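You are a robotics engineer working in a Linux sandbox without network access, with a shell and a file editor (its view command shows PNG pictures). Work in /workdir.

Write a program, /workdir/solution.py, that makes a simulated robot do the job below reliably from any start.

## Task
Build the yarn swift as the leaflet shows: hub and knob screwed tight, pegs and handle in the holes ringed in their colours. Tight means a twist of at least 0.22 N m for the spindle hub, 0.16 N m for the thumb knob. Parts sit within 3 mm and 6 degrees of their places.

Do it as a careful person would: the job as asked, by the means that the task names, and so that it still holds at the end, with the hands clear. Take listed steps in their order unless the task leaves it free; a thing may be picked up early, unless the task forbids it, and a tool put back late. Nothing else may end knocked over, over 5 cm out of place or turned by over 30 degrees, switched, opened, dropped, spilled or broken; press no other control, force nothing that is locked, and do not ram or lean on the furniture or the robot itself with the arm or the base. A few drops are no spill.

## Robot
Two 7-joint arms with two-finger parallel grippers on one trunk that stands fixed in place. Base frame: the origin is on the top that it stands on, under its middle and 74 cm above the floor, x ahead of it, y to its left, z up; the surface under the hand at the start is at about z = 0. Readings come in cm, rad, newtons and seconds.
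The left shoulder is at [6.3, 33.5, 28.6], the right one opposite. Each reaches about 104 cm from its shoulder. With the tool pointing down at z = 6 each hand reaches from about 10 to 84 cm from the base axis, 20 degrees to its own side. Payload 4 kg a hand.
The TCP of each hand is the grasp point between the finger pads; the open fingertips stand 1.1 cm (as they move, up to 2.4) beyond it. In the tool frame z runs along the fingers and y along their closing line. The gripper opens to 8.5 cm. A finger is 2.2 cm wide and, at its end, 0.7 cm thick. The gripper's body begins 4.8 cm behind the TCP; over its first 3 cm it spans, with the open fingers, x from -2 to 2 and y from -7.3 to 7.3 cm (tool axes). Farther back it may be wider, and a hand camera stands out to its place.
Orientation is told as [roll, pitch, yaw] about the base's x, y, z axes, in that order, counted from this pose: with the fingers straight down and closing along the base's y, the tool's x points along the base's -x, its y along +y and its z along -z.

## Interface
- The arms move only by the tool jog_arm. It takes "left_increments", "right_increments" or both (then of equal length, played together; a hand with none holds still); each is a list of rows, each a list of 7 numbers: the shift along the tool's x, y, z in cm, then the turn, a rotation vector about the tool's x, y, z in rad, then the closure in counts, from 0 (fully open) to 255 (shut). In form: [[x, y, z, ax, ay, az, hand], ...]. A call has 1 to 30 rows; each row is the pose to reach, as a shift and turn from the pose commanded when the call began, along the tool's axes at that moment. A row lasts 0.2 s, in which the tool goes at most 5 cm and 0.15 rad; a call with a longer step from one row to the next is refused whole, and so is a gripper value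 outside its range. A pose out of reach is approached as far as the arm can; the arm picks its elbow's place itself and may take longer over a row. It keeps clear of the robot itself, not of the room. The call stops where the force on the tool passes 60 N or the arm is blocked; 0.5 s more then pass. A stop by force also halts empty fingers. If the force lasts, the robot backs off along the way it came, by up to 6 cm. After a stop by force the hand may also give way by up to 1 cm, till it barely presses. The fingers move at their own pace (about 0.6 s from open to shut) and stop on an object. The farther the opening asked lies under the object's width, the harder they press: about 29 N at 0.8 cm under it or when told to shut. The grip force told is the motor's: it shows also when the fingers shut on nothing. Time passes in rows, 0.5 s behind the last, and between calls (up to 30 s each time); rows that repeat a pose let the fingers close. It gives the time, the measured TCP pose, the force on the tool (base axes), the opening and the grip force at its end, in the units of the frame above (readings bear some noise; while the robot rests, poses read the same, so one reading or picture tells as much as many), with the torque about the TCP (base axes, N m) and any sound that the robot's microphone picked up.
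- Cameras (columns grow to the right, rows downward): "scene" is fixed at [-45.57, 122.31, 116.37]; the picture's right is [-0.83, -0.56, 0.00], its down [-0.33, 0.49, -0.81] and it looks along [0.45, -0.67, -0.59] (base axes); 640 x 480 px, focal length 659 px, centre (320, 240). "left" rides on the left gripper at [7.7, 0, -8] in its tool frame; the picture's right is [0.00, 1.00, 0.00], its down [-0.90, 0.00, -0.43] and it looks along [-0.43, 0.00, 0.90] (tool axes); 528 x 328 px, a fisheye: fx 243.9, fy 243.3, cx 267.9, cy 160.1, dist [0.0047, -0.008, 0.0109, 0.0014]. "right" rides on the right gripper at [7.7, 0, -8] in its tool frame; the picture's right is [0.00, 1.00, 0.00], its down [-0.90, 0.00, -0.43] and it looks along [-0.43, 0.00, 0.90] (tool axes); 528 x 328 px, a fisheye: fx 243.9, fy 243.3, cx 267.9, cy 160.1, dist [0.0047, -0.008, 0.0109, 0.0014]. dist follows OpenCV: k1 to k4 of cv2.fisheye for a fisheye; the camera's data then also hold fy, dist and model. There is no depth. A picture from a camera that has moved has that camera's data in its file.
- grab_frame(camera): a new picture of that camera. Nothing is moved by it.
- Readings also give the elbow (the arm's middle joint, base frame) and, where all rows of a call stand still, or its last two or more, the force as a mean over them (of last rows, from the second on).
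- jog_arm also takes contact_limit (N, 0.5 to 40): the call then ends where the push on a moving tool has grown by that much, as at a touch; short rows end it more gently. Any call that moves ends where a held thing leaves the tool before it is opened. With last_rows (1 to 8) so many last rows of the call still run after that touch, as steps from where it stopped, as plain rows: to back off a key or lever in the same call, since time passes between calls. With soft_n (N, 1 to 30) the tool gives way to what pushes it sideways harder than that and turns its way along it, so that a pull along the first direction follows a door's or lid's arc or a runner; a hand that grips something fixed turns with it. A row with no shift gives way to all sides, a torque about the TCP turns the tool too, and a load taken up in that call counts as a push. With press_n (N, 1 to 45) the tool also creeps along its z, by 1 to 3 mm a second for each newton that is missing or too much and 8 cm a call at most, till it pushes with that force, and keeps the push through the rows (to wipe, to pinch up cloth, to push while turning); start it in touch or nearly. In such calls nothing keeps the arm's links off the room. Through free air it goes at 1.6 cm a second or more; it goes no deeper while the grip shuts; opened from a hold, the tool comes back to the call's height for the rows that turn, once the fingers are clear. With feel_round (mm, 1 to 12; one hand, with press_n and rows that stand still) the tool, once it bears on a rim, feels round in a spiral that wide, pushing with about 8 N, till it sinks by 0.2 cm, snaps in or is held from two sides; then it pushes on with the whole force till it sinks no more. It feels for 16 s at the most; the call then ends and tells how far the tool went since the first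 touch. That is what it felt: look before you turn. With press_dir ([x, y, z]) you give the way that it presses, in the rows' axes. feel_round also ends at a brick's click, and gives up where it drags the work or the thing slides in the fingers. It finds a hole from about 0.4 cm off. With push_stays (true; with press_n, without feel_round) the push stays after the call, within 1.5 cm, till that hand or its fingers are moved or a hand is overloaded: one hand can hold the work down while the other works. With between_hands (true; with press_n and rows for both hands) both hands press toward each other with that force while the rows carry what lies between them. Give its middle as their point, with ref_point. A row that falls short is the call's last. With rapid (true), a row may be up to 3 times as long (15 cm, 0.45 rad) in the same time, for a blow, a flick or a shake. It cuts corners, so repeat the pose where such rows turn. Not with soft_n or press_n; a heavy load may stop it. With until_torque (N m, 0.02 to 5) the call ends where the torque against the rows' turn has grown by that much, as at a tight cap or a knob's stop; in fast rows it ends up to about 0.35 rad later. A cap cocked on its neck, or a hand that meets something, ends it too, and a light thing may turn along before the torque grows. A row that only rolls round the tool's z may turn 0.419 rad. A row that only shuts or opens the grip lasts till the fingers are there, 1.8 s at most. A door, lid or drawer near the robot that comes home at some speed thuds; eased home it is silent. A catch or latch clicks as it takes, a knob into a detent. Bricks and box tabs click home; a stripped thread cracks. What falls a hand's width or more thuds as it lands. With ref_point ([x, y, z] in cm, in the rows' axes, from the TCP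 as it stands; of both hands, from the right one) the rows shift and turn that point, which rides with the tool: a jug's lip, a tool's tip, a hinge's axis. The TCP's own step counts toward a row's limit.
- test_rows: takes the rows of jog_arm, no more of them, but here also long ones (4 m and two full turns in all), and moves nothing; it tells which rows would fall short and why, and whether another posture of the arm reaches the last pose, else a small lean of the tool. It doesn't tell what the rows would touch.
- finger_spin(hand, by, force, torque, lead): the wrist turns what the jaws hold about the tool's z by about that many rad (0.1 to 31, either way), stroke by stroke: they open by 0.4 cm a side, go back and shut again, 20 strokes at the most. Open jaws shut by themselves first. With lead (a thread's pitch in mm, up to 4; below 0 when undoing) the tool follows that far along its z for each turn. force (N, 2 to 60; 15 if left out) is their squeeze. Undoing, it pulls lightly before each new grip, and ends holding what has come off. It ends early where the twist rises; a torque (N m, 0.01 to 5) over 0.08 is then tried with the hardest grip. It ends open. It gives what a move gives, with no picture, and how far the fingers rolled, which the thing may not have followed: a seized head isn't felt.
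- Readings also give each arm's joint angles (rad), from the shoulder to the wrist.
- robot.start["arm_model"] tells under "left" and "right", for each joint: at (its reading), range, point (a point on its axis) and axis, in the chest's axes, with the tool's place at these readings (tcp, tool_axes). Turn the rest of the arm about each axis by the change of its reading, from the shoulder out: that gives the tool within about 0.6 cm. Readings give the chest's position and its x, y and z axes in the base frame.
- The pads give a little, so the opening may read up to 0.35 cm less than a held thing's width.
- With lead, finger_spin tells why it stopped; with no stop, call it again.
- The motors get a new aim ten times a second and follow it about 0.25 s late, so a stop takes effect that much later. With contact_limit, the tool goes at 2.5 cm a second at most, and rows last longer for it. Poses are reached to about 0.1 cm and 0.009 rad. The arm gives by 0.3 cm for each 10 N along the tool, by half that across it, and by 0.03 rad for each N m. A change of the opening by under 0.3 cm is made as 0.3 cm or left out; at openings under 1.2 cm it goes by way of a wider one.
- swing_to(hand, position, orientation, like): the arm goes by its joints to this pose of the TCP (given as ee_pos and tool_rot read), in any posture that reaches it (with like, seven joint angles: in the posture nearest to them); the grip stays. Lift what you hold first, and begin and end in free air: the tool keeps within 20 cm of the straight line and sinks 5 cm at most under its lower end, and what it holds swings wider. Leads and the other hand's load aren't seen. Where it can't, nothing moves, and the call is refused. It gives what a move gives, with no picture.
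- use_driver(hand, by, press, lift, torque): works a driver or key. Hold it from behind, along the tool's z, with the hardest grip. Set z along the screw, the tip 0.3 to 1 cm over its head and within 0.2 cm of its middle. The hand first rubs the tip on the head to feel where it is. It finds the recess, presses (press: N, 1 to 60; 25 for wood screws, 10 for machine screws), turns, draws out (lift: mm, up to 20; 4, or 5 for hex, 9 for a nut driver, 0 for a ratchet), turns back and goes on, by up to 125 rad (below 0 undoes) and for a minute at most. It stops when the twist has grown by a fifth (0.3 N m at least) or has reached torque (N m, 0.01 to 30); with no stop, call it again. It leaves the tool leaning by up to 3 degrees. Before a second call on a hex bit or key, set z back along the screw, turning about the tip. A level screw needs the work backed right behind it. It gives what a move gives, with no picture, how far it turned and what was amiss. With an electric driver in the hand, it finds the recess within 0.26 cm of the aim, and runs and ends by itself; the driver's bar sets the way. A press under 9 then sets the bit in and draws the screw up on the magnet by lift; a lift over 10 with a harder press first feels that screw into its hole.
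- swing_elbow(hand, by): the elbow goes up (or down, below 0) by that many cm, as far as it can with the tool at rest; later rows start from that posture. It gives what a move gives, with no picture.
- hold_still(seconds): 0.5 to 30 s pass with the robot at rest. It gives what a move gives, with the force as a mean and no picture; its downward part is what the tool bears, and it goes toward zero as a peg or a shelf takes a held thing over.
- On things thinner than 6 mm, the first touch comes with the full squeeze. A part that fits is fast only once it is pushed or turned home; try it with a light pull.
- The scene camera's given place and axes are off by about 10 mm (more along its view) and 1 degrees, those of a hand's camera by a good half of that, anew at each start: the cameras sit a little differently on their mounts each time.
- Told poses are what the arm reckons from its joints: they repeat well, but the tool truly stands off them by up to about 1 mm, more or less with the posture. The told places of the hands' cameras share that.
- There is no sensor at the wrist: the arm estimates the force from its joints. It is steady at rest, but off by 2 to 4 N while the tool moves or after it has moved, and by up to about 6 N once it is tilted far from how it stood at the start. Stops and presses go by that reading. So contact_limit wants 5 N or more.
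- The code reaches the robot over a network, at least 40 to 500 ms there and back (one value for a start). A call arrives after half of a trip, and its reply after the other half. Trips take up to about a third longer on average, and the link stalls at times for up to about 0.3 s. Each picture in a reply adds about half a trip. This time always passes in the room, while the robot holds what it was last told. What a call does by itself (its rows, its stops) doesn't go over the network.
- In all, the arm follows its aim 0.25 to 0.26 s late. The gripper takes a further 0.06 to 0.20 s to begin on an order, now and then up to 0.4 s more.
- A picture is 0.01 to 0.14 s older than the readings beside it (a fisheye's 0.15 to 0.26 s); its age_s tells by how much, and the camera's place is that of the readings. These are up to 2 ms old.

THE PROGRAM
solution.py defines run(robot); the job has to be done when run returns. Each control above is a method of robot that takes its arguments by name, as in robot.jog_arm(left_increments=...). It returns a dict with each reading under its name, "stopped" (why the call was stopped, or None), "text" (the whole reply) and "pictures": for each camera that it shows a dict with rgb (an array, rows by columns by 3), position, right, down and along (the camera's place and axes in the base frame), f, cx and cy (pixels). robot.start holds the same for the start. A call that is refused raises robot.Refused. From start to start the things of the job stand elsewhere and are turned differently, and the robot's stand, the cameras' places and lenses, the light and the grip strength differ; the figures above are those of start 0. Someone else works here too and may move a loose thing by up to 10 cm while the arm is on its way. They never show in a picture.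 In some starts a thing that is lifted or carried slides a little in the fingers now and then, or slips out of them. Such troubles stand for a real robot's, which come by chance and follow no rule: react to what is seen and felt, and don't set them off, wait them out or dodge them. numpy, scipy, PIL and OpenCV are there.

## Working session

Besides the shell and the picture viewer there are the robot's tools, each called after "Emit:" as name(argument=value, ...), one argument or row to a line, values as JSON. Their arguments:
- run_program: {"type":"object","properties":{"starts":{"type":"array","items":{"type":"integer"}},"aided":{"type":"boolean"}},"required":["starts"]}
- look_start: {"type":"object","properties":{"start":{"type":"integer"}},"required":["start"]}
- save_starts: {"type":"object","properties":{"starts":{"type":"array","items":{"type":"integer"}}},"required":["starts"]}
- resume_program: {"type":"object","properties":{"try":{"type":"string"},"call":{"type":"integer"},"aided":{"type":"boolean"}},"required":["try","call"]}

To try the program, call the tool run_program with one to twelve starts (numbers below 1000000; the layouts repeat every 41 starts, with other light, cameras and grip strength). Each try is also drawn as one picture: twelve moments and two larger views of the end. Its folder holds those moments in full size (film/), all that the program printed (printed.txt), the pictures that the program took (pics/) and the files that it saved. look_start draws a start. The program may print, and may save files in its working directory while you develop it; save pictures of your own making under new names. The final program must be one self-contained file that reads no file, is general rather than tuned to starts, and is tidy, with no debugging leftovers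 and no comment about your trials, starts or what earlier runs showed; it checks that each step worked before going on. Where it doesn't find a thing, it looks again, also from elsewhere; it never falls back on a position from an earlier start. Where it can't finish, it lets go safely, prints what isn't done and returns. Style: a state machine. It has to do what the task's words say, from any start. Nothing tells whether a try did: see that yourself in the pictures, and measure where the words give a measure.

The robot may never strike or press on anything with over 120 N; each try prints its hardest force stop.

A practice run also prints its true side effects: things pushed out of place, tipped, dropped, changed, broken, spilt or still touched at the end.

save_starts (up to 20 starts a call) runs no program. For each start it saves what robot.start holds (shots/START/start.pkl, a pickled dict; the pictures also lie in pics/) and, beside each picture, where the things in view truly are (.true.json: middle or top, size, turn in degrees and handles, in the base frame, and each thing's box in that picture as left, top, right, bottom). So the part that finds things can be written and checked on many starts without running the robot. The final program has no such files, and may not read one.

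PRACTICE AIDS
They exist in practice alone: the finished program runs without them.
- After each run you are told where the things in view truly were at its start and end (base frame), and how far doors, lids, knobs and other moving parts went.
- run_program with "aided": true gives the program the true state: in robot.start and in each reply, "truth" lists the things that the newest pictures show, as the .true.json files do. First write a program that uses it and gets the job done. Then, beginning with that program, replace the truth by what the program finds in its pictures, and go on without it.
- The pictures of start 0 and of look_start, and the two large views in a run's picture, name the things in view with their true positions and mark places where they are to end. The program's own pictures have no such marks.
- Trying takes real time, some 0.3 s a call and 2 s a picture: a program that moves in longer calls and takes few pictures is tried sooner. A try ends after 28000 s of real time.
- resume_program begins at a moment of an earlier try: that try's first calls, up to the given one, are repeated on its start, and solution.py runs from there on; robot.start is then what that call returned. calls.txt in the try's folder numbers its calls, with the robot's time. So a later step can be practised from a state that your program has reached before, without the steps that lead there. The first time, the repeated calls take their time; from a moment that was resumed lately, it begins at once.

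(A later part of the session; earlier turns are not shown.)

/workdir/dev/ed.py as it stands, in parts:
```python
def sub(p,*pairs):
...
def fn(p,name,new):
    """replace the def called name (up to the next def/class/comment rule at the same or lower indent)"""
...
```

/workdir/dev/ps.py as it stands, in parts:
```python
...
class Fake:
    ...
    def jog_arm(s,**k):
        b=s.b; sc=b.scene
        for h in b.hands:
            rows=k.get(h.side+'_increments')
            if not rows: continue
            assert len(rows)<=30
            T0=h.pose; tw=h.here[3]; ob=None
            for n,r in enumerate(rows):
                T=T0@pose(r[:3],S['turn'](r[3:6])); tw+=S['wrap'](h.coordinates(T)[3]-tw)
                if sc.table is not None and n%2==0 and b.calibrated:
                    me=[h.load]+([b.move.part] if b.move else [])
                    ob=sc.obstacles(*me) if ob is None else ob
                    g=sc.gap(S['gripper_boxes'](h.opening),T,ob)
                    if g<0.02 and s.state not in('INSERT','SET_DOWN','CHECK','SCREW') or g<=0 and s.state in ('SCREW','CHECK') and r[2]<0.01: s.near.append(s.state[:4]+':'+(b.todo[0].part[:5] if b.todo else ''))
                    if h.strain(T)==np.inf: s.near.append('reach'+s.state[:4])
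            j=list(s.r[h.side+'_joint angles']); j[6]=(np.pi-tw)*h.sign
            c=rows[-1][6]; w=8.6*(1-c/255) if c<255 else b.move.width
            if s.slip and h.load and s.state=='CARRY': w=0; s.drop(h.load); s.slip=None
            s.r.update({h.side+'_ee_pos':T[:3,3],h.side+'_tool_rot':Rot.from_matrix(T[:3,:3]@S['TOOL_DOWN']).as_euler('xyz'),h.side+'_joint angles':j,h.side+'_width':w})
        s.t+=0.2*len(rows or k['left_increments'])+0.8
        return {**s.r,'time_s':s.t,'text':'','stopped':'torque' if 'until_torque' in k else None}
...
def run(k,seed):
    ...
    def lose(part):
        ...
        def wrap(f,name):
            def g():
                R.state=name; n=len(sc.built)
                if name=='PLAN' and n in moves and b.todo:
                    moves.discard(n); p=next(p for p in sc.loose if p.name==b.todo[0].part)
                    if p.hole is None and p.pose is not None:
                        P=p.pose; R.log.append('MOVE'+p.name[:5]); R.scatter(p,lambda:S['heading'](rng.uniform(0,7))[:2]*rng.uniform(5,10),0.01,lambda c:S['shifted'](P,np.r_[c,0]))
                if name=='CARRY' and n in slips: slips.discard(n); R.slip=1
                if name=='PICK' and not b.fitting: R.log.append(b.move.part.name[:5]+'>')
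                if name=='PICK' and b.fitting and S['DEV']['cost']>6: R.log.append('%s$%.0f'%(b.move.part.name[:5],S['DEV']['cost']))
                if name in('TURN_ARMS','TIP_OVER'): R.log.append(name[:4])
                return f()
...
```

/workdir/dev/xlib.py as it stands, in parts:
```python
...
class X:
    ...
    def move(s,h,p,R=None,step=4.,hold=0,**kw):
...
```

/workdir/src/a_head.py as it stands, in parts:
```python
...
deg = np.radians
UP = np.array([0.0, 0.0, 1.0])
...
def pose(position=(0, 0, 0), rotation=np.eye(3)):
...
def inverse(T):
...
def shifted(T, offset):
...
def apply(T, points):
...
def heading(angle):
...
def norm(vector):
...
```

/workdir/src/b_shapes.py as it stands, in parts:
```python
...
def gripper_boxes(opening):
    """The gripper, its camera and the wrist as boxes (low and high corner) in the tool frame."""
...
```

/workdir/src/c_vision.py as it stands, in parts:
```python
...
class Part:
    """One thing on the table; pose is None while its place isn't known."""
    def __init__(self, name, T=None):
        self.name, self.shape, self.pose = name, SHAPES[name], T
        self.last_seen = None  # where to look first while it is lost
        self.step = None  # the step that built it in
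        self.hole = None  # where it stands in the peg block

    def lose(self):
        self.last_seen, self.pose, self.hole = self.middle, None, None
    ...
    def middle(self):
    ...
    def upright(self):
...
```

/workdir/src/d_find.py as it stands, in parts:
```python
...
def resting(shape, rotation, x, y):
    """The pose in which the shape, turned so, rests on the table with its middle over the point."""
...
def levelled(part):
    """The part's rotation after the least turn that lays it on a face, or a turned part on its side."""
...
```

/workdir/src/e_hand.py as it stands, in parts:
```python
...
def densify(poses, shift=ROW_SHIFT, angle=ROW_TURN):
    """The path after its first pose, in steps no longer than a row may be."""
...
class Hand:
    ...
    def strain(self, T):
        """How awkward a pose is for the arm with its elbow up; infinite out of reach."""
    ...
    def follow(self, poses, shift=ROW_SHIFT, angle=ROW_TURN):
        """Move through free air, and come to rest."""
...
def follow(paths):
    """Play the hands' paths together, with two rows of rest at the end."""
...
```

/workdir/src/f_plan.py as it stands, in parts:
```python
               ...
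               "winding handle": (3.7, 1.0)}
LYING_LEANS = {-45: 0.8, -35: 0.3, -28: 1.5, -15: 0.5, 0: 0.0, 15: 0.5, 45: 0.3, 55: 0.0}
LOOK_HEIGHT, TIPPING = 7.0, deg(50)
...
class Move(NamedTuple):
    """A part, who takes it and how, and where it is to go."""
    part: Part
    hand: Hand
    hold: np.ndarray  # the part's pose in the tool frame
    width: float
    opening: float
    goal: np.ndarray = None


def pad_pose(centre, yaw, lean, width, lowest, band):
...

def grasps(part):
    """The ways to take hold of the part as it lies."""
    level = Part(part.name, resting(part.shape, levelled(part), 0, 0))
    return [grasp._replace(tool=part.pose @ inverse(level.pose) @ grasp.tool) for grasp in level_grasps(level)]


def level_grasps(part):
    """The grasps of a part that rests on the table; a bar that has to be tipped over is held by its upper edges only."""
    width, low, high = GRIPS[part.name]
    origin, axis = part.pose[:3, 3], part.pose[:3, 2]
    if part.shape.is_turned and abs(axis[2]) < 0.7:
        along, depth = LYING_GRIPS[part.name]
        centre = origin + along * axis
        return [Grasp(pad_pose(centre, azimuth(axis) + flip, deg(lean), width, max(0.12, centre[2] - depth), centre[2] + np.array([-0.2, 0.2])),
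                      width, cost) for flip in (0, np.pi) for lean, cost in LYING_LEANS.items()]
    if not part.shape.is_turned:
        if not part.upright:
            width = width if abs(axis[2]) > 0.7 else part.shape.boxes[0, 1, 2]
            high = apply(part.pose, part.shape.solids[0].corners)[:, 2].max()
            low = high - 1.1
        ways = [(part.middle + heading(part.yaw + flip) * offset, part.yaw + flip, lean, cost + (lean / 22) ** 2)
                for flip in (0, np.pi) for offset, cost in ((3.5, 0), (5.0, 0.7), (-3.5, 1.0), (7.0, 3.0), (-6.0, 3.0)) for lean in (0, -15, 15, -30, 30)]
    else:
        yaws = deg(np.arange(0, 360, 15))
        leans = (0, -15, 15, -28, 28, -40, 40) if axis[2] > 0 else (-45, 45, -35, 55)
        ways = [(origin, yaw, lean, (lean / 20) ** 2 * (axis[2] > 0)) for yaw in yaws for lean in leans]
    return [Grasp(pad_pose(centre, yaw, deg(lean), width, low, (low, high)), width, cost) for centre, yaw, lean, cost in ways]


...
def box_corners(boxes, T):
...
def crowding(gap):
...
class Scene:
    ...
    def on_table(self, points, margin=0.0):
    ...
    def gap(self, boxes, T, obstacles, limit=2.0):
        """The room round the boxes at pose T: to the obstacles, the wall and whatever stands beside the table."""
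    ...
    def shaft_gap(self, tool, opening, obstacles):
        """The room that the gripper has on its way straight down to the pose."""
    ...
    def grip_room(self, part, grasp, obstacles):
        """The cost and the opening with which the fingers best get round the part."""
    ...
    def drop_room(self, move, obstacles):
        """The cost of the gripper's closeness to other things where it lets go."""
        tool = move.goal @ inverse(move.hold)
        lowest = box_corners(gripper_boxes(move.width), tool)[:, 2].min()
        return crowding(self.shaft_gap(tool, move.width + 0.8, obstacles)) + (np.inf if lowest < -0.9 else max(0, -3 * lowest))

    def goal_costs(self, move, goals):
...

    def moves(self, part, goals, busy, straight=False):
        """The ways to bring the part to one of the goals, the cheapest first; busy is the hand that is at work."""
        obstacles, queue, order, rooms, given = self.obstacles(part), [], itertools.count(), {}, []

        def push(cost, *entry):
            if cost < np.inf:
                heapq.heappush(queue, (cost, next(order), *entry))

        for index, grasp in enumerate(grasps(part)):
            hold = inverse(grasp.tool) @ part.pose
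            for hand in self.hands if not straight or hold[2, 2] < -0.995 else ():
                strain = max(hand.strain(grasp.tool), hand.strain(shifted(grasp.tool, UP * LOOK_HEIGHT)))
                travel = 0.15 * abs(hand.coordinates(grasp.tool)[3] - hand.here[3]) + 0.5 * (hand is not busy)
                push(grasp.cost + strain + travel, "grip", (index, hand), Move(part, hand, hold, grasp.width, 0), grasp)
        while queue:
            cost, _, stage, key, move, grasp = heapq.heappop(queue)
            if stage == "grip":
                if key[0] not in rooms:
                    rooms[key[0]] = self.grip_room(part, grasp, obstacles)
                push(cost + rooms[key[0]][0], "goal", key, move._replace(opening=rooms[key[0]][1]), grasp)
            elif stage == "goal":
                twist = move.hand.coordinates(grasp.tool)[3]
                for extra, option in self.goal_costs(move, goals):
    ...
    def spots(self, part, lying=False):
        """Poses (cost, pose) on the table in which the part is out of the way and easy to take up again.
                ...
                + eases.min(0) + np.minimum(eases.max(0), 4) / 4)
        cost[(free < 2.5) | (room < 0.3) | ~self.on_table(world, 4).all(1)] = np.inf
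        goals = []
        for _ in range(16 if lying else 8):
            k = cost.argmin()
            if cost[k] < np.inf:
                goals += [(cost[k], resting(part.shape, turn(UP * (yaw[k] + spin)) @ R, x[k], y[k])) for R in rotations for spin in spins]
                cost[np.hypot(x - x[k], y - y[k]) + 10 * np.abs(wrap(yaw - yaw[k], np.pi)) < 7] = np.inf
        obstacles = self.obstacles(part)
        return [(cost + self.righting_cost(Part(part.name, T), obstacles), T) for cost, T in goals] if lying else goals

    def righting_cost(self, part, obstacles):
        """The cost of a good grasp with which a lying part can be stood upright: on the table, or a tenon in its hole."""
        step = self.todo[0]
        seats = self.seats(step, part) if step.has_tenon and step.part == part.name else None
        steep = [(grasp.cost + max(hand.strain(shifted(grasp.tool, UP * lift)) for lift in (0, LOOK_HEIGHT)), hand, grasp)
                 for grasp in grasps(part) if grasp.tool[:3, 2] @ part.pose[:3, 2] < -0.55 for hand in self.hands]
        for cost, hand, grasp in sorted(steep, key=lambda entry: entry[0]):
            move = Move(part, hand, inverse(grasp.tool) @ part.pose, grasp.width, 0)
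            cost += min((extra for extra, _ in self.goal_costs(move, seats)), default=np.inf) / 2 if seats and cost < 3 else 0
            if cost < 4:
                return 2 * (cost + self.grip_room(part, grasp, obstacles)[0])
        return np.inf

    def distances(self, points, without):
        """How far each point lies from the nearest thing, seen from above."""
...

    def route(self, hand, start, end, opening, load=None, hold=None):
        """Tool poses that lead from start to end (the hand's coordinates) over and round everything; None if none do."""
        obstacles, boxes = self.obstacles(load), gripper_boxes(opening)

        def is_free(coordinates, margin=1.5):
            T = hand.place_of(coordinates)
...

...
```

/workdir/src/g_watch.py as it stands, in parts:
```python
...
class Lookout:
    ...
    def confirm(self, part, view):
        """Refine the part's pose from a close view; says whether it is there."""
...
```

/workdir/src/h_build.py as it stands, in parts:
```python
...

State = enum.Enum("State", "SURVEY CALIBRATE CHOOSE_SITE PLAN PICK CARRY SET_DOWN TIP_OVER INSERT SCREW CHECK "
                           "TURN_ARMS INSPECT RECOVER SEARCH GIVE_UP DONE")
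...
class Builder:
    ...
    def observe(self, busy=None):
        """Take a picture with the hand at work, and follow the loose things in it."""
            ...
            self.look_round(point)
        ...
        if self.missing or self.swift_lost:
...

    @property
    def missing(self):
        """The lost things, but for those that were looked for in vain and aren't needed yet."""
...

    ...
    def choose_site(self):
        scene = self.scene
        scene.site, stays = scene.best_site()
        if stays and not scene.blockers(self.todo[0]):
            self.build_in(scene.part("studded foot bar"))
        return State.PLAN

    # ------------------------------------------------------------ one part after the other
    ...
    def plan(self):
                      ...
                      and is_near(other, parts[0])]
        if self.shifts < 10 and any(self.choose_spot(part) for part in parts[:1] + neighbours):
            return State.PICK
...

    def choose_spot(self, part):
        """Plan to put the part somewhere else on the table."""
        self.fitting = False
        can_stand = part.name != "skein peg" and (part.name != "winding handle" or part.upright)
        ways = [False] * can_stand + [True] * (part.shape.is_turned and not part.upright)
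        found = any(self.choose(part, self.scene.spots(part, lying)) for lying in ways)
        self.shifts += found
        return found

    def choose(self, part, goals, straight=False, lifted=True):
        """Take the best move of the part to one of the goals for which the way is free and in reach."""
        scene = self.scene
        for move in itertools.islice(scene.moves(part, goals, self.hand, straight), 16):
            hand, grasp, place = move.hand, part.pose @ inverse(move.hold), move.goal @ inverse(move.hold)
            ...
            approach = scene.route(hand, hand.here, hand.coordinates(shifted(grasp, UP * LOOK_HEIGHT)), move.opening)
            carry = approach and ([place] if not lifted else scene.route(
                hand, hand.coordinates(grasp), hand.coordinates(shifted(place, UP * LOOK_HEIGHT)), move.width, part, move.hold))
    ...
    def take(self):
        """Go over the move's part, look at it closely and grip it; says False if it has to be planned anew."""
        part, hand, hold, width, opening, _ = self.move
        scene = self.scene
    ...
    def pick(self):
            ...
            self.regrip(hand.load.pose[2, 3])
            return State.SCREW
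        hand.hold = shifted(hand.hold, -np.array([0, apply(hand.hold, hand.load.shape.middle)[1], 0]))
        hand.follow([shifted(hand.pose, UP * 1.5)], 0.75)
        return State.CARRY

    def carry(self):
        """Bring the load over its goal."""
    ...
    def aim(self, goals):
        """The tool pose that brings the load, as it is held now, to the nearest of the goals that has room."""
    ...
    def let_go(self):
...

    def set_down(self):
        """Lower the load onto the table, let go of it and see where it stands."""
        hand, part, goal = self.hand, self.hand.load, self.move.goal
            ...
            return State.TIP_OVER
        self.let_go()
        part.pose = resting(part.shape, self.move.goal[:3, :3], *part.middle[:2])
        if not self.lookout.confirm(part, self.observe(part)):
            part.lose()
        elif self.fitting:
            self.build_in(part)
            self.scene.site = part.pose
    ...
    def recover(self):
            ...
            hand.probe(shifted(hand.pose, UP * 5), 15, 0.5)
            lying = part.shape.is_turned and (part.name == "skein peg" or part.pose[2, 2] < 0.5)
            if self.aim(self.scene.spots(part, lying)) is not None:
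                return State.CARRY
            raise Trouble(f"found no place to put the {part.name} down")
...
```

```bash
cd /workdir/dev; python3 - <<'E'
from ed import *
sub('f_plan','''    opening: float
    goal: np.ndarray = None
''','''    opening: float
    goal: np.ndarray = None
    lifted: bool = True
''',
'''def grasps(part):
    """The ways to take hold of the part as it lies."""
    level = Part(part.name, resting(part.shape, levelled(part), 0, 0))
    return [grasp._replace(tool=part.pose @ inverse(level.pose) @ grasp.tool) for grasp in level_grasps(level)]


def level_grasps(part):''','''def grasps(part, lifted=True):
    """The ways to take hold of the part as it lies; a bar that isn't to be lifted may be held far from its middle."""
    level = Part(part.name, resting(part.shape, levelled(part), 0, 0))
    offsets = BAR_OFFSETS if lifted else {x: cost for x, cost in (BAR_OFFSETS | BAR_ENDS).items() if abs(x) < part.shape.size[0] / 2 - 1.5}
    return [grasp._replace(tool=part.pose @ inverse(level.pose) @ grasp.tool) for grasp in level_grasps(level, offsets)]


def level_grasps(part, offsets):''',
'''for offset, cost in ((3.5, 0), (5.0, 0.7), (-3.5, 1.0), (7.0, 3.0), (-6.0, 3.0)) for lean''','''for offset, cost in offsets.items() for lean''',
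'''LYING_LEANS = ''','''# The costs of holding a bar so far from its middle, and of leaning the hand by so many degrees over a lying part.
BAR_OFFSETS = {3.5: 0.0, 5.0: 0.7, -3.5: 1.0, 7.0: 3.0, -6.0: 3.0}
BAR_ENDS = {11.0: 2.0, -11.0: 2.0, 14.5: 2.5, -14.5: 2.5, 18.0: 3.0, -18.0: 3.0}
LYING_LEANS = ''',
'''        tool = move.goal @ inverse(move.hold)
        lowest = box_corners(gripper_boxes(move.width), tool)[:, 2].min()
        return crowding(self.shaft_gap(tool, move.width + 0.8, obstacles)) + (np.inf if lowest < -0.9 else max(0, -3 * lowest))
''','''        tool, boxes = move.goal @ inverse(move.hold), gripper_boxes(move.width)
        lowest = box_corners(boxes, tool)[:, 2].min()
        if lowest < -0.9 or box_corners(boxes[8:], tool)[:, 2].min() < 0.1:
            return np.inf
        return crowding(self.shaft_gap(tool, move.width + 0.8, obstacles)) + max(0, -3 * lowest)
''',
'''    def moves(self, part, goals, busy, straight=False):''','''    def moves(self, part, goals, busy, straight, lifted):''',
'''in enumerate(grasps(part)):
            hold''','''in enumerate(grasps(part, lifted)):
            hold''',
'''Move(part, hand, hold, grasp.width, 0), grasp)
        while''','''Move(part, hand, hold, grasp.width, 0, lifted=lifted), grasp)
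        while''',
'''        obstacles = self.obstacles(part)
        return [(cost + self.righting_cost(Part(part.name, T), obstacles), T) for cost, T in goals] if lying else goals
''','''        obstacles = self.obstacles(part)
        goals = [(cost, T) for cost, T in goals if not part.has_lain(T)]
        return [(cost + 2 * self.taking_cost(Part(part.name, T), obstacles), T) for cost, T in goals] if lying else goals

    def slides(self, part):
        """Poses (cost, pose) to which a bar can be slid along the table, and in which there is room to grip its middle."""
        obstacles, goals = self.obstacles(part), []
        least = min(0.6, self.gap(part.shape.boxes, part.pose, obstacles) - 0.1)
        for angle in part.yaw + deg(np.arange(0, 360, 45)):
            for way in np.arange(1.5, 14, 1.5):
                T = shifted(part.pose, heading(angle) * way)
                if self.gap(part.shape.boxes, T, obstacles) < least or not self.on_table(apply(T, part.shape.middle), 6):
                    break
                if way % 3 == 0 and not part.has_lain(T):
                    goals.append((way / 4 + self.taking_cost(Part(part.name, T), obstacles), T))
        return goals
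''',
'''    def route(self, hand''','''    def can_slide(self, move):
        """Whether the gripper has room on the straight way from the part to its goal."""
        obstacles = self.obstacles(move.part, *self.built * (move.part in self.built))
        way = densify([T @ inverse(move.hold) for T in (move.part.pose, move.goal)], 1.5)
        return all(self.gap(gripper_boxes(move.width), T, obstacles) > 0.1 for T in way)

    def route(self, hand''')
fn('f_plan','righting_cost','''
    def taking_cost(self, part, obstacles):
        """The cost of the best grasp of the part; one that lies on its side needs a grasp with which it can be stood upright."""
        options = [(grasp.cost + min(max(hand.strain(shifted(grasp.tool, UP * lift)) for lift in (0, LOOK_HEIGHT)) for hand in self.hands), grasp)
                   for grasp in grasps(part) if not part.shape.is_turned or grasp.tool[:3, 2] @ part.pose[:3, 2] < -0.55]
        best = np.inf
        for cost, grasp in sorted(options, key=lambda option: option[0]):
            if cost < min(best, 3.5):
                best = min(best, cost + self.grip_room(part, grasp, obstacles)[0])
        return best
''')
sub('c_vision','''        self.hole = None  # where it stands in the peg block
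''','''        self.hole = None  # where it stands in the peg block
        self.dead_ends = []  # poses from which it couldn't be brought to its place
''','''    @property
    def has_fallen(self):''','''    def has_lain(self, T):
        """Whether the pose is much like one of its dead ends."""
        axis = 2 if self.shape.is_turned else 0
        return any(norm((T - old)[:3, 3]) < 2.5 and T[:3, axis] @ old[:3, axis] > 0.95 and T[2, 2] - old[2, 2] < 0.3 for old in self.dead_ends)

    @property
    def has_fallen(self):''')
sub('h_build','''        if self.shifts < 10 and any(self.choose_spot(part) for part in parts[:1] + neighbours):''','''        parts[0].dead_ends.append(parts[0].pose)
        if self.shifts < 10 and any(self.choose_spot(part) for part in parts[:1] + neighbours):''',
'''        can_stand = part.name != "skein peg" and (part.name != "winding handle" or part.upright)
        ways = [False] * can_stand + [True] * (part.shape.is_turned and not part.upright)
        found = any(self.choose(part, self.scene.spots(part, lying)) for lying in ways)
''','''        scene = self.scene
        if part.shape.is_turned:
            found = any(self.choose(part, scene.spots(part, lying)) for lying in (False, True)[:1 + (not part.upright)])
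        else:
            found = self.choose(part, scene.spots(part)) or self.choose(part, scene.slides(part), lifted=False)
''','''        self.fitting = False
        scene = self.scene
''','''        scene, self.fitting = self.scene, False
''',
'''scene.moves(part, goals, self.hand, straight), 16)''','''scene.moves(part, goals, self.hand, straight, lifted), 16)''',
'''            carry = approach and ([place] if not lifted else scene.route(''','''            carry = approach and ([place] * scene.can_slide(move) if not lifted else scene.route(''',
'''        part, hand, hold, width, opening, _ = self.move''','''        part, hand, hold, width, opening = self.move[:5]''',
'''            return State.SCREW
        hand.hold = ''','''            return State.SCREW
        if not self.move.lifted:
            return State.SLIDE
        hand.hold = ''',
'''PICK CARRY SET_DOWN''','''PICK SLIDE CARRY SET_DOWN''',
'''    def carry(self):''','''    def slide(self):
        """Draw the load along the table to its goal, and let go of it."""
        hand, part = self.hand, self.hand.load
        hand.follow([shifted(hand.pose, self.move.goal[:3, 3] - part.pose[:3, 3])], 0.8)
        self.leave(part)
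        return State.PLAN

    def carry(self):''',
'''    def set_down(self):
        """Lower the load onto the table, let go of it and see where it stands."""''','''    def leave(self, part):
        """Let go of the part on the table and see where it stands; says whether it is there."""
        self.let_go()
        part.pose = resting(part.shape, self.move.goal[:3, :3], *part.middle[:2])
        if not self.lookout.confirm(part, self.observe(part)):
            part.lose()
        return part.pose is not None

    def set_down(self):
        """Lower the load onto the table."""''',
'''        self.let_go()
        part.pose = resting(part.shape, self.move.goal[:3, :3], *part.middle[:2])
        if not self.lookout.confirm(part, self.observe(part)):
            part.lose()
        elif self.fitting:
''','''        if self.leave(part) and self.fitting:
''',
'''            lying = part.shape.is_turned and (part.name == "skein peg" or part.pose[2, 2] < 0.5)
            if self.aim(self.scene.spots(part, lying)) is not None:
''','''            if any(self.aim(self.scene.spots(part, lying)) is not None for lying in (False, True)[:1 + part.shape.is_turned]):
''')
E
grep -n "can_slide" ../src/*.py; sed -i "s/if name in('TURN_ARMS','TIP_OVER')/if name in('TURN_ARMS','TIP_OVER','SLIDE')/; s/s.near.append(s.state\[:4\]/'CHECK'==s.state and 'ring' in b.todo[0].part or s.near.append(s.state[:4]/; s/if h.strain(T)==np.inf: s.near/if 'r' in mode and h.strain(T)==np.inf: s.near/" ps.py; export OMP_NUM_THREADS=1 OPENBLAS_NUM_THREADS=1; timeout 280 python3 ps.py d 1 4 9 0 1 2
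```

```text
../src/f_plan.py:431:    def can_slide(self, move):
../src/h_build.py:269:            carry = approach and ([place] * scene.can_slide(move) if not lifted else scene.route(
4 OK  558s/11 spind> upper> SLID  
9 OK  619s/14 spind> spind> upper> SLID  
0 OK  616s/10 spind> thumb>  
1 OK  624s/13 thumb> spind> spind>  
2 OK  587s/13 spind> spind>  
```

```bash
cd /workdir; ls; wc -l src/*.py; cat dev/build.sh; cat src/a_head.py src/b_shapes.py
```

```text
__pycache__
dev
pics
runs
shots
solution.py
src
start0
    98 src/a_head.py
   198 src/b_shapes.py
   294 src/c_vision.py
   242 src/d_find.py
   170 src/e_hand.py
   485 src/f_plan.py
   248 src/g_watch.py
   607 src/h_build.py
    46 src/z_dev.py
  2388 total
#!/bin/bash
# build.sh final | build.sh [real_limit sim_limit troubles resume_run]
cd /workdir; if [ "$1" = final ]; then cat src/[a-h]_*.py | grep -v '# dev$' > solution.py; else cat src/[a-h]_*.py src/z_dev.py > solution.py
echo "LIMIT_REAL, LIMIT_SIM, LIMIT_TROUBLES, RESUME = ${1:-2400}, ${2:-1800}, ${3:-4}, '${4}'" >> solution.py; fi
python3 -m pyflakes solution.py 2>/dev/null | head; python3 -m py_compile solution.py; wc -l solution.py
"""Builds the yarn swift.

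A state machine (class Builder) surveys the table with the hand cameras, calibrates them, chooses a
building site and then fetches, fits and checks one part after the other in the leaflet's order.
Lengths are in cm, angles in rad, forces in N and torques in N m; poses are 4 x 4 matrices in the base frame.
"""
import enum
import heapq
import itertools
from typing import NamedTuple

import cv2
import numpy as np
from scipy.spatial.transform import Rotation

deg = np.radians
UP = np.array([0.0, 0.0, 1.0])
TOOL_DOWN = np.diag([-1.0, 1.0, -1.0])
np.set_printoptions(precision=2, suppress=True, linewidth=200)  # dev
DEV = {"log": None, "trace": False, "t": 0, "pics": [], "truth": None}  # dev
def note(*a): print(f"{DEV['t']:6.1f}", *[round(float(k), 2) if isinstance(k, (float, np.floating)) else k for k in a], file=DEV["log"], flush=True)  # dev
def trace(*a): DEV["trace"] and note(*a)  # dev


class Trouble(Exception):
    """A step did not go as planned; the state machine looks again and retries."""


# ---------------------------------------------------------------- poses

def turn(vector):
    return Rotation.from_rotvec(vector).as_matrix()


def rotvec(matrix):
    return Rotation.from_matrix(matrix[:3, :3]).as_rotvec()


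def pose(position=(0, 0, 0), rotation=np.eye(3)):
    T = np.eye(4)
    T[:3, :3], T[:3, 3] = rotation, position
    return T


def flat_pose(x, y, z=0.0, yaw=0.0):
    c, s = np.cos(yaw), np.sin(yaw)
    return np.array([[c, -s, 0, x], [s, c, 0, y], [0, 0, 1, z], [0, 0, 0, 1.0]])


def inverse(T):
    return np.linalg.inv(T)


def shifted(T, offset):
    return pose(T[:3, 3] + offset, T[:3, :3])


def apply(T, points):
    return points @ T[:3, :3].T + T[:3, 3]


def heading(angle):
    return np.array([np.cos(angle), np.sin(angle), 0.0])


def azimuth(vector):
    return np.arctan2(vector[1], vector[0])


def wrap(angle, period=2 * np.pi):
    return (angle + period / 2) % period - period / 2


def norm(vector):
    return np.linalg.norm(vector, axis=-1)


def tool_pose(position, yaw, lean=0.0, bank=0.0):
    """The tool pointing down, its camera looking along yaw; lean > 0 lays the hand over away from its camera."""
    return pose(position, turn(UP * yaw) @ turn([bank, lean, 0]) @ TOOL_DOWN)


def tool_angles(T):
    """Yaw, lean and bank of a tool pose: the inverse of tool_pose."""
    M = T[:3, :3] @ TOOL_DOWN
    axis = np.cross(M[2], UP)
    swing = axis * np.arctan2(norm(axis), M[2, 2]) / max(norm(axis), 1e-9)
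    return azimuth((M @ turn(-swing))[:, 0]), swing[1], swing[0]

def truth(*parts):  # dev
    out = []  # dev
    for part in parts if DEV["truth"] else ():  # dev
        c = [t for t in DEV["truth"] if t["name"] == part.name]  # dev
        if c and part.pose is not None:  # dev
            m = apply(part.pose, SHAPES[part.name].middle); t = min(c, key=lambda t: norm(m - t["centre"]))  # dev
            yaw = "" if part.shape.is_turned else f"y{np.degrees(wrap(part.yaw - deg(t['yaw']), np.pi / 2)):.1f}"  # dev
            out.append(f"[{part.name.split()[0]} {m - t['centre']} {yaw} tilt {np.degrees(np.arccos(np.clip(part.pose[2, 2], -1, 1))):.1f}/{t['tilt']}]")  # dev
    return " ".join(out)  # dev

# ---------------------------------------------------------------- shapes

BLUE, BROWN, TAN, YELLOW, GREEN, TEAL, RED, GREY, DARK, MINT, STEEL, HIDDEN, NOTHING = range(13)


class Solid:
    """A convex piece of one colour, spanned between two polygons of equal corner count."""

    def __init__(self, bottom, top, colour):
        n = len(bottom)
        self.colour = colour
        self.corners = np.vstack([bottom, top]).astype(float)
        self.low, self.high = self.corners.min(0), self.corners.max(0)
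        self.centre = (self.low + self.high) / 2
        self.radius = norm(self.corners - self.centre).max()
        i, j = np.arange(n), (np.arange(n) + 1) % n
        faces = np.vstack([np.c_[i, j, j + n], [[0, 1, 2], [n, n + 1, n + 2]]])
        a, b, c = (self.corners[faces[:, k]] for k in range(3))
        normals = np.cross(b - a, c - a)
        normals *= (np.sign(np.sum(normals * (a - self.centre), 1)) / norm(normals))[:, None]
        self.normals, self.offsets = normals, np.sum(normals * a, 1)
        self.edges = np.vstack([np.c_[i, j], np.c_[i + n, j + n], np.c_[j, j + n]])
        self.edge_faces = np.vstack([np.c_[i, np.full(n, n)], np.c_[i, np.full(n, n + 1)], np.c_[i, j]])
        self.is_mark = (self.high - self.low).min() < 0.05

    def hit(self, origin, rays):
        """How far along each unit ray the solid begins; inf where the ray misses it."""
        distance = np.full(len(rays), np.inf)
        to_centre = self.centre - origin
        near = np.flatnonzero(to_centre @ to_centre - np.maximum(rays @ to_centre, 0) ** 2 < self.radius ** 2)
        if len(near):
            slope = rays[near] @ self.normals.T
            t = (self.offsets - self.normals @ origin) / np.where(np.abs(slope) < 1e-9, 1e-9, slope)
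            enter = np.where(slope <= -1e-9, t, -np.inf).max(1)
            leave = np.where(slope > -1e-9, t, np.inf).min(1)
            distance[near] = np.where((enter < leave) & (enter > 0), enter, np.inf)
        return distance

    def outline(self, eye, spacing):
        """Points on the silhouette as seen from eye, an angle of spacing apart, with their outward directions."""
        front = self.normals @ eye > self.offsets
        edges = self.edges[front[self.edge_faces[:, 0]] != front[self.edge_faces[:, 1]]]
        start, along = self.corners[edges[:, 0]], self.corners[edges[:, 1]] - self.corners[edges[:, 0]]
        sight = start + along / 2 - eye
        seen_length = np.cumsum(norm(np.cross(along, sight)) / norm(sight) ** 2)
        if not len(edges):
            return start, along
        steps = np.interp(np.arange(spacing / 2, seen_length[-1], spacing), np.r_[0, seen_length], np.arange(len(edges) + 1))
        index = steps.astype(int)
        points = start[index] + along[index] * (steps - index)[:, None]
        outward = np.cross(along[index], points - eye)
        return points, outward * (np.sign(np.sum(outward * (points - self.centre), 1)) / norm(outward))[:, None]

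    def skin(self, spacing):
        """Points all over the surface, about spacing apart."""
        axes = [np.linspace(a, b, int((b - a) / spacing) + 2) for a, b in zip(self.low, self.high)]
        points = np.stack(np.meshgrid(*axes), -1).reshape(-1, 3)
        height = points @ self.normals.T - self.offsets
        face, outside = height.argmax(1), height.max(1)
        return (points - self.normals[face] * outside[:, None])[np.abs(outside) < 0.55 * spacing]


def box(x, y, z, colour):
    square = [(x[0], y[0]), (x[1], y[0]), (x[1], y[1]), (x[0], y[1])]
    return Solid(np.c_[square, [z[0]] * 4], np.c_[square, [z[1]] * 4], colour)


def turned(profile, colour, x=0.0, sides=24):
    """The solids of a turned shape, given as (height, radius) pairs, about an upright axis through x."""
    angles = (np.arange(sides) + 0.5) * 2 * np.pi / sides
    rims = [np.c_[x + r * np.cos(angles), r * np.sin(angles), np.full(sides, z)] for z, r in profile]
    return [Solid(a, b, colour) for a, b in zip(rims, rims[1:]) if b[0, 2] != a[0, 2]]


def mark(x, z, radius, colour, layer=1):
    """A painted disc, or the mouth of a hole, on a level face; a negative layer puts it on an underside."""
    return turned([(z, radius), (z + 0.004 * layer, radius)], colour, x)


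def glare(profile):
    """The flat top of a lacquered part, which mirrors the room and so may show any colour."""
    return mark(0, *profile[-1], HIDDEN)


def notched_bar(length, width, height, notch_up, colour):
    y, gap = (-width / 2, width / 2), width / 2 + 0.05
    web = (0, height / 2) if notch_up else (height / 2, height)
    return [box((-length / 2, -gap), y, (0, height), colour), box((gap, length / 2), y, (0, height), colour),
            box((-gap, gap), y, web, colour)]


def swift_arm(notch_up, colour):
    solids = notched_bar(40, 3, ARM_HEIGHT, notch_up, colour) + mark(0, 1.1 if notch_up else ARM_HEIGHT, 0.41, DARK)
    solids += mark(0, 0 if notch_up else 1.1, 0.41, DARK, -1)
    for side in (-1, 1):
        solids += mark(side * PEG_HOLE, ARM_HEIGHT, 1.17, GREEN) + mark(side * PEG_HOLE, ARM_HEIGHT, 0.6, colour, 2)
        for x in (9.5, PEG_HOLE, 15.5):
            solids += mark(side * x, ARM_HEIGHT, 0.5, DARK, 3)
    return solids


def foot_bar(notch_up):
    pads = [solid for side in (-1, 1) for solid in mark(side * 11.3, 0, 1.25, DARK, -1)]
    return notched_bar(26, 3.6, FOOT_HEIGHT, notch_up, BROWN) + pads


class Shape:
    """What one kind of thing looks like. Its origin is the middle of its underside; a bar lies along x."""

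    def __init__(self, solids, is_turned=False, skin_spacing=0.6):
        self.solids, self.is_turned = solids, is_turned
        self.colour = solids[0].colour
        self.bulk = [solid for solid in solids if not solid.is_mark]
        self.corners = np.vstack([solid.corners for solid in self.bulk])
        self.size = np.ptp(self.corners, axis=0)
        self.middle = self.corners.min(0) + self.size / 2
        self.cloud = np.vstack([solid.skin(skin_spacing) for solid in self.bulk])
        self.boxes = np.array([[solid.low, solid.high] for solid in self.bulk])


FOOT_HEIGHT, HUB_HEIGHT, RING_HEIGHT, ARM_HEIGHT = 2.7, 3.0, 0.8, 2.2
STUD_TOP, SPINDLE_LENGTH, TENON, PITCH = 4.1, 8.0, 1.3, 0.125
PEG_HOLE, HANDLE_HOLE, BLOCK_HOLES, BLOCK_HEIGHT = 12.5, 18.6, (-9.0, -4.5, 0.0, 4.5, 9.0), 2.4
PEG_PROFILE = np.array([(0, 0.36), (0.3, 0.45), (TENON, 0.45), (TENON, 0.66), (8.35, 0.66), (8.55, 0.88), (9.0, 0.88), (9.4, 0.51)])
HANDLE_PROFILE = np.array([(0, 0.38), (0.3, 0.47), (TENON, 0.47), (TENON, 0.8), (2.75, 1.05), (4.35, 1.09), (5.3, 0.58)])

SHAPES = {
    "studded foot bar": Shape(foot_bar(True) + turned([(1.35, 0.38), (STUD_TOP, 0.38)], STEEL)),
    "cross foot bar": Shape(foot_bar(False) + mark(0, FOOT_HEIGHT, 0.43, DARK) + mark(0, 1.35, 0.43, DARK, -1)),
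    "lower arm": Shape(swift_arm(True, TAN)),
    "upper arm": Shape(swift_arm(False, YELLOW) + mark(HANDLE_HOLE, ARM_HEIGHT, 1.17, RED)
                       + mark(HANDLE_HOLE, ARM_HEIGHT, 0.6, YELLOW, 2) + mark(HANDLE_HOLE, ARM_HEIGHT, 0.5, DARK, 3)),
    "spindle hub": Shape(turned([(0, 1.79), (HUB_HEIGHT, 1.79)], TAN) + mark(0, 0, 0.43, DARK, -1)
                         + turned([(HUB_HEIGHT, 0.37), (SPINDLE_LENGTH, 0.37)], STEEL), True),
    "bearing ring": Shape(turned([(0, 1.55), (RING_HEIGHT, 1.55)], GREY) + mark(0, RING_HEIGHT, 0.42, DARK)
                          + mark(0, 0, 0.42, DARK, -1), True),
    "thumb knob": Shape(turned([(0, 1.68), (1.85, 1.68), (2.3, 1.19)], TEAL, sides=8) + mark(0, 0, 0.45, DARK, -1), True),
    "skein peg": Shape(turned(PEG_PROFILE, GREEN) + glare(PEG_PROFILE), True),
    "winding handle": Shape(turned(HANDLE_PROFILE, RED) + glare(HANDLE_PROFILE), True),
    "peg block": Shape([box((-11.2, 11.2), (-2.2, 2.2), (0, BLOCK_HEIGHT), BROWN)]
                       + [solid for x in BLOCK_HOLES for solid in mark(x, BLOCK_HEIGHT, 0.5, DARK)]),
    "leaflet": Shape([Solid([(-9.65, -21, 0), (9.65, -21, 0), (9.65, 21, 0), (-9.65, 21, 0)],
                            [(3.2, -21, 26.5), (4.0, -21, 26.5), (4.0, 21, 26.5), (3.2, 21, 26.5)], GREY)], skin_spacing=1.5),
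    "arm base": Shape(turned([(0, 4.7), (22, 4.7), (24, 5.6), (36, 5.6)], GREY, sides=16), True, skin_spacing=1.5),
    "trunk": Shape(turned([(0, 5.2), (8, 5.2)], GREY, sides=16) + [box((-14, 4.5), (-4.5, 4.5), (7.5, 10.5), DARK),
                                                                   box((-14, 2), (-3, 3), (10.5, 40), DARK)], skin_spacing=1.5),
}


def filled_block(holes):
    """The peg block and the pegs that stand in it, as one shape."""
    pegs = [solid for x in holes for solid in turned(PEG_PROFILE + (BLOCK_HEIGHT - TENON, 0), GREEN, x, sides=12)]
    return Shape(SHAPES["peg block"].solids + pegs, skin_spacing=1.5)


def fingertip(opening):
    """How far the fingertips stand beyond the TCP."""
    return np.interp(opening, [1.7, 3.25, 4.4, 5.9, 7.3, 8.5], [2.41, 2.34, 2.19, 1.9, 1.55, 1.12])


def gripper_boxes(opening):
    """The gripper, its camera and the wrist as boxes (low and high corner) in the tool frame."""
    half, tip = opening / 2, fingertip(opening)
    finger = [[(-1.1, half, tip - 0.8), (1.1, half + 0.75, tip)],
              [(-1.1, half, tip - 4.0), (1.1, half + 1.4, tip - 0.6)],
              [(-1.9, half - 0.2, tip - 6.0), (1.9, half + 3.0, tip - 3.9)],
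              [(-1.9, half / 2, -6.5), (1.9, min(7.3, half + 4.7), tip - 5.5)]]
    mirrored = [[(x0, -y1, z0), (x1, -y0, z1)] for (x0, y0, z0), (x1, y1, z1) in finger]
    body = [[(-2.0, -7.3, -10.0), (2.0, 7.3, -4.8)], [(-3.8, -4.3, -16.0), (3.8, 4.3, -7.8)],
            [(3.0, -2.2, -13.0), (10.0, 2.2, -7.4)], [(-4.7, -4.9, -36.0), (9.0, 4.9, -14.0)]]
    return np.array(finger + mirrored + body)


def finger_solids(opening):
    """What the hand's own camera sees of the gripper, in the tool frame."""
    def level(side, x, inner, outer, z):
        return [(-x, side * inner, z), (x, side * inner, z), (x, side * outer, z), (-x, side * outer, z)]

    half, tip = opening / 2, fingertip(opening)
    pieces = [((1.13, half - 0.03, half + 0.9, tip), (1.13, half - 0.03, half + 1.5, tip - 3.9)),
              ((1.95, half - 0.05, half + 1.3, tip - 4.1), (1.95, 0.4 + half / 5, 2.2 + half / 4, -7.2)),
              ((1.3, half + 0.5, half + 2.9, tip - 4.0), (1.3, 3.0, 7.0, -7.0))]
    return [box((-1.6, 1.6), (-3.0, 3.0), (-7.0, -4.8), HIDDEN)] + [
        Solid(level(side, *low), level(side, *high), HIDDEN) for side in (-1, 1) for low, high in pieces]


def cast(eye, rays, bodies):
    """Distance, colour and solid (as its id) of what each unit ray meets first; bodies are (solids, pose) pairs."""
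    distance, colour, which = np.full(len(rays), np.inf), np.full(len(rays), NOTHING), np.zeros(len(rays), np.int64)
    for solids, T in bodies:
        origin, local_rays = (eye - T[:3, 3]) @ T[:3, :3], rays @ T[:3, :3]
        for solid in solids:
            t = solid.hit(origin, local_rays)
            nearer = t < distance
            distance[nearer], colour[nearer], which[nearer] = t[nearer], solid.colour, id(solid)
    return distance, colour, which
```

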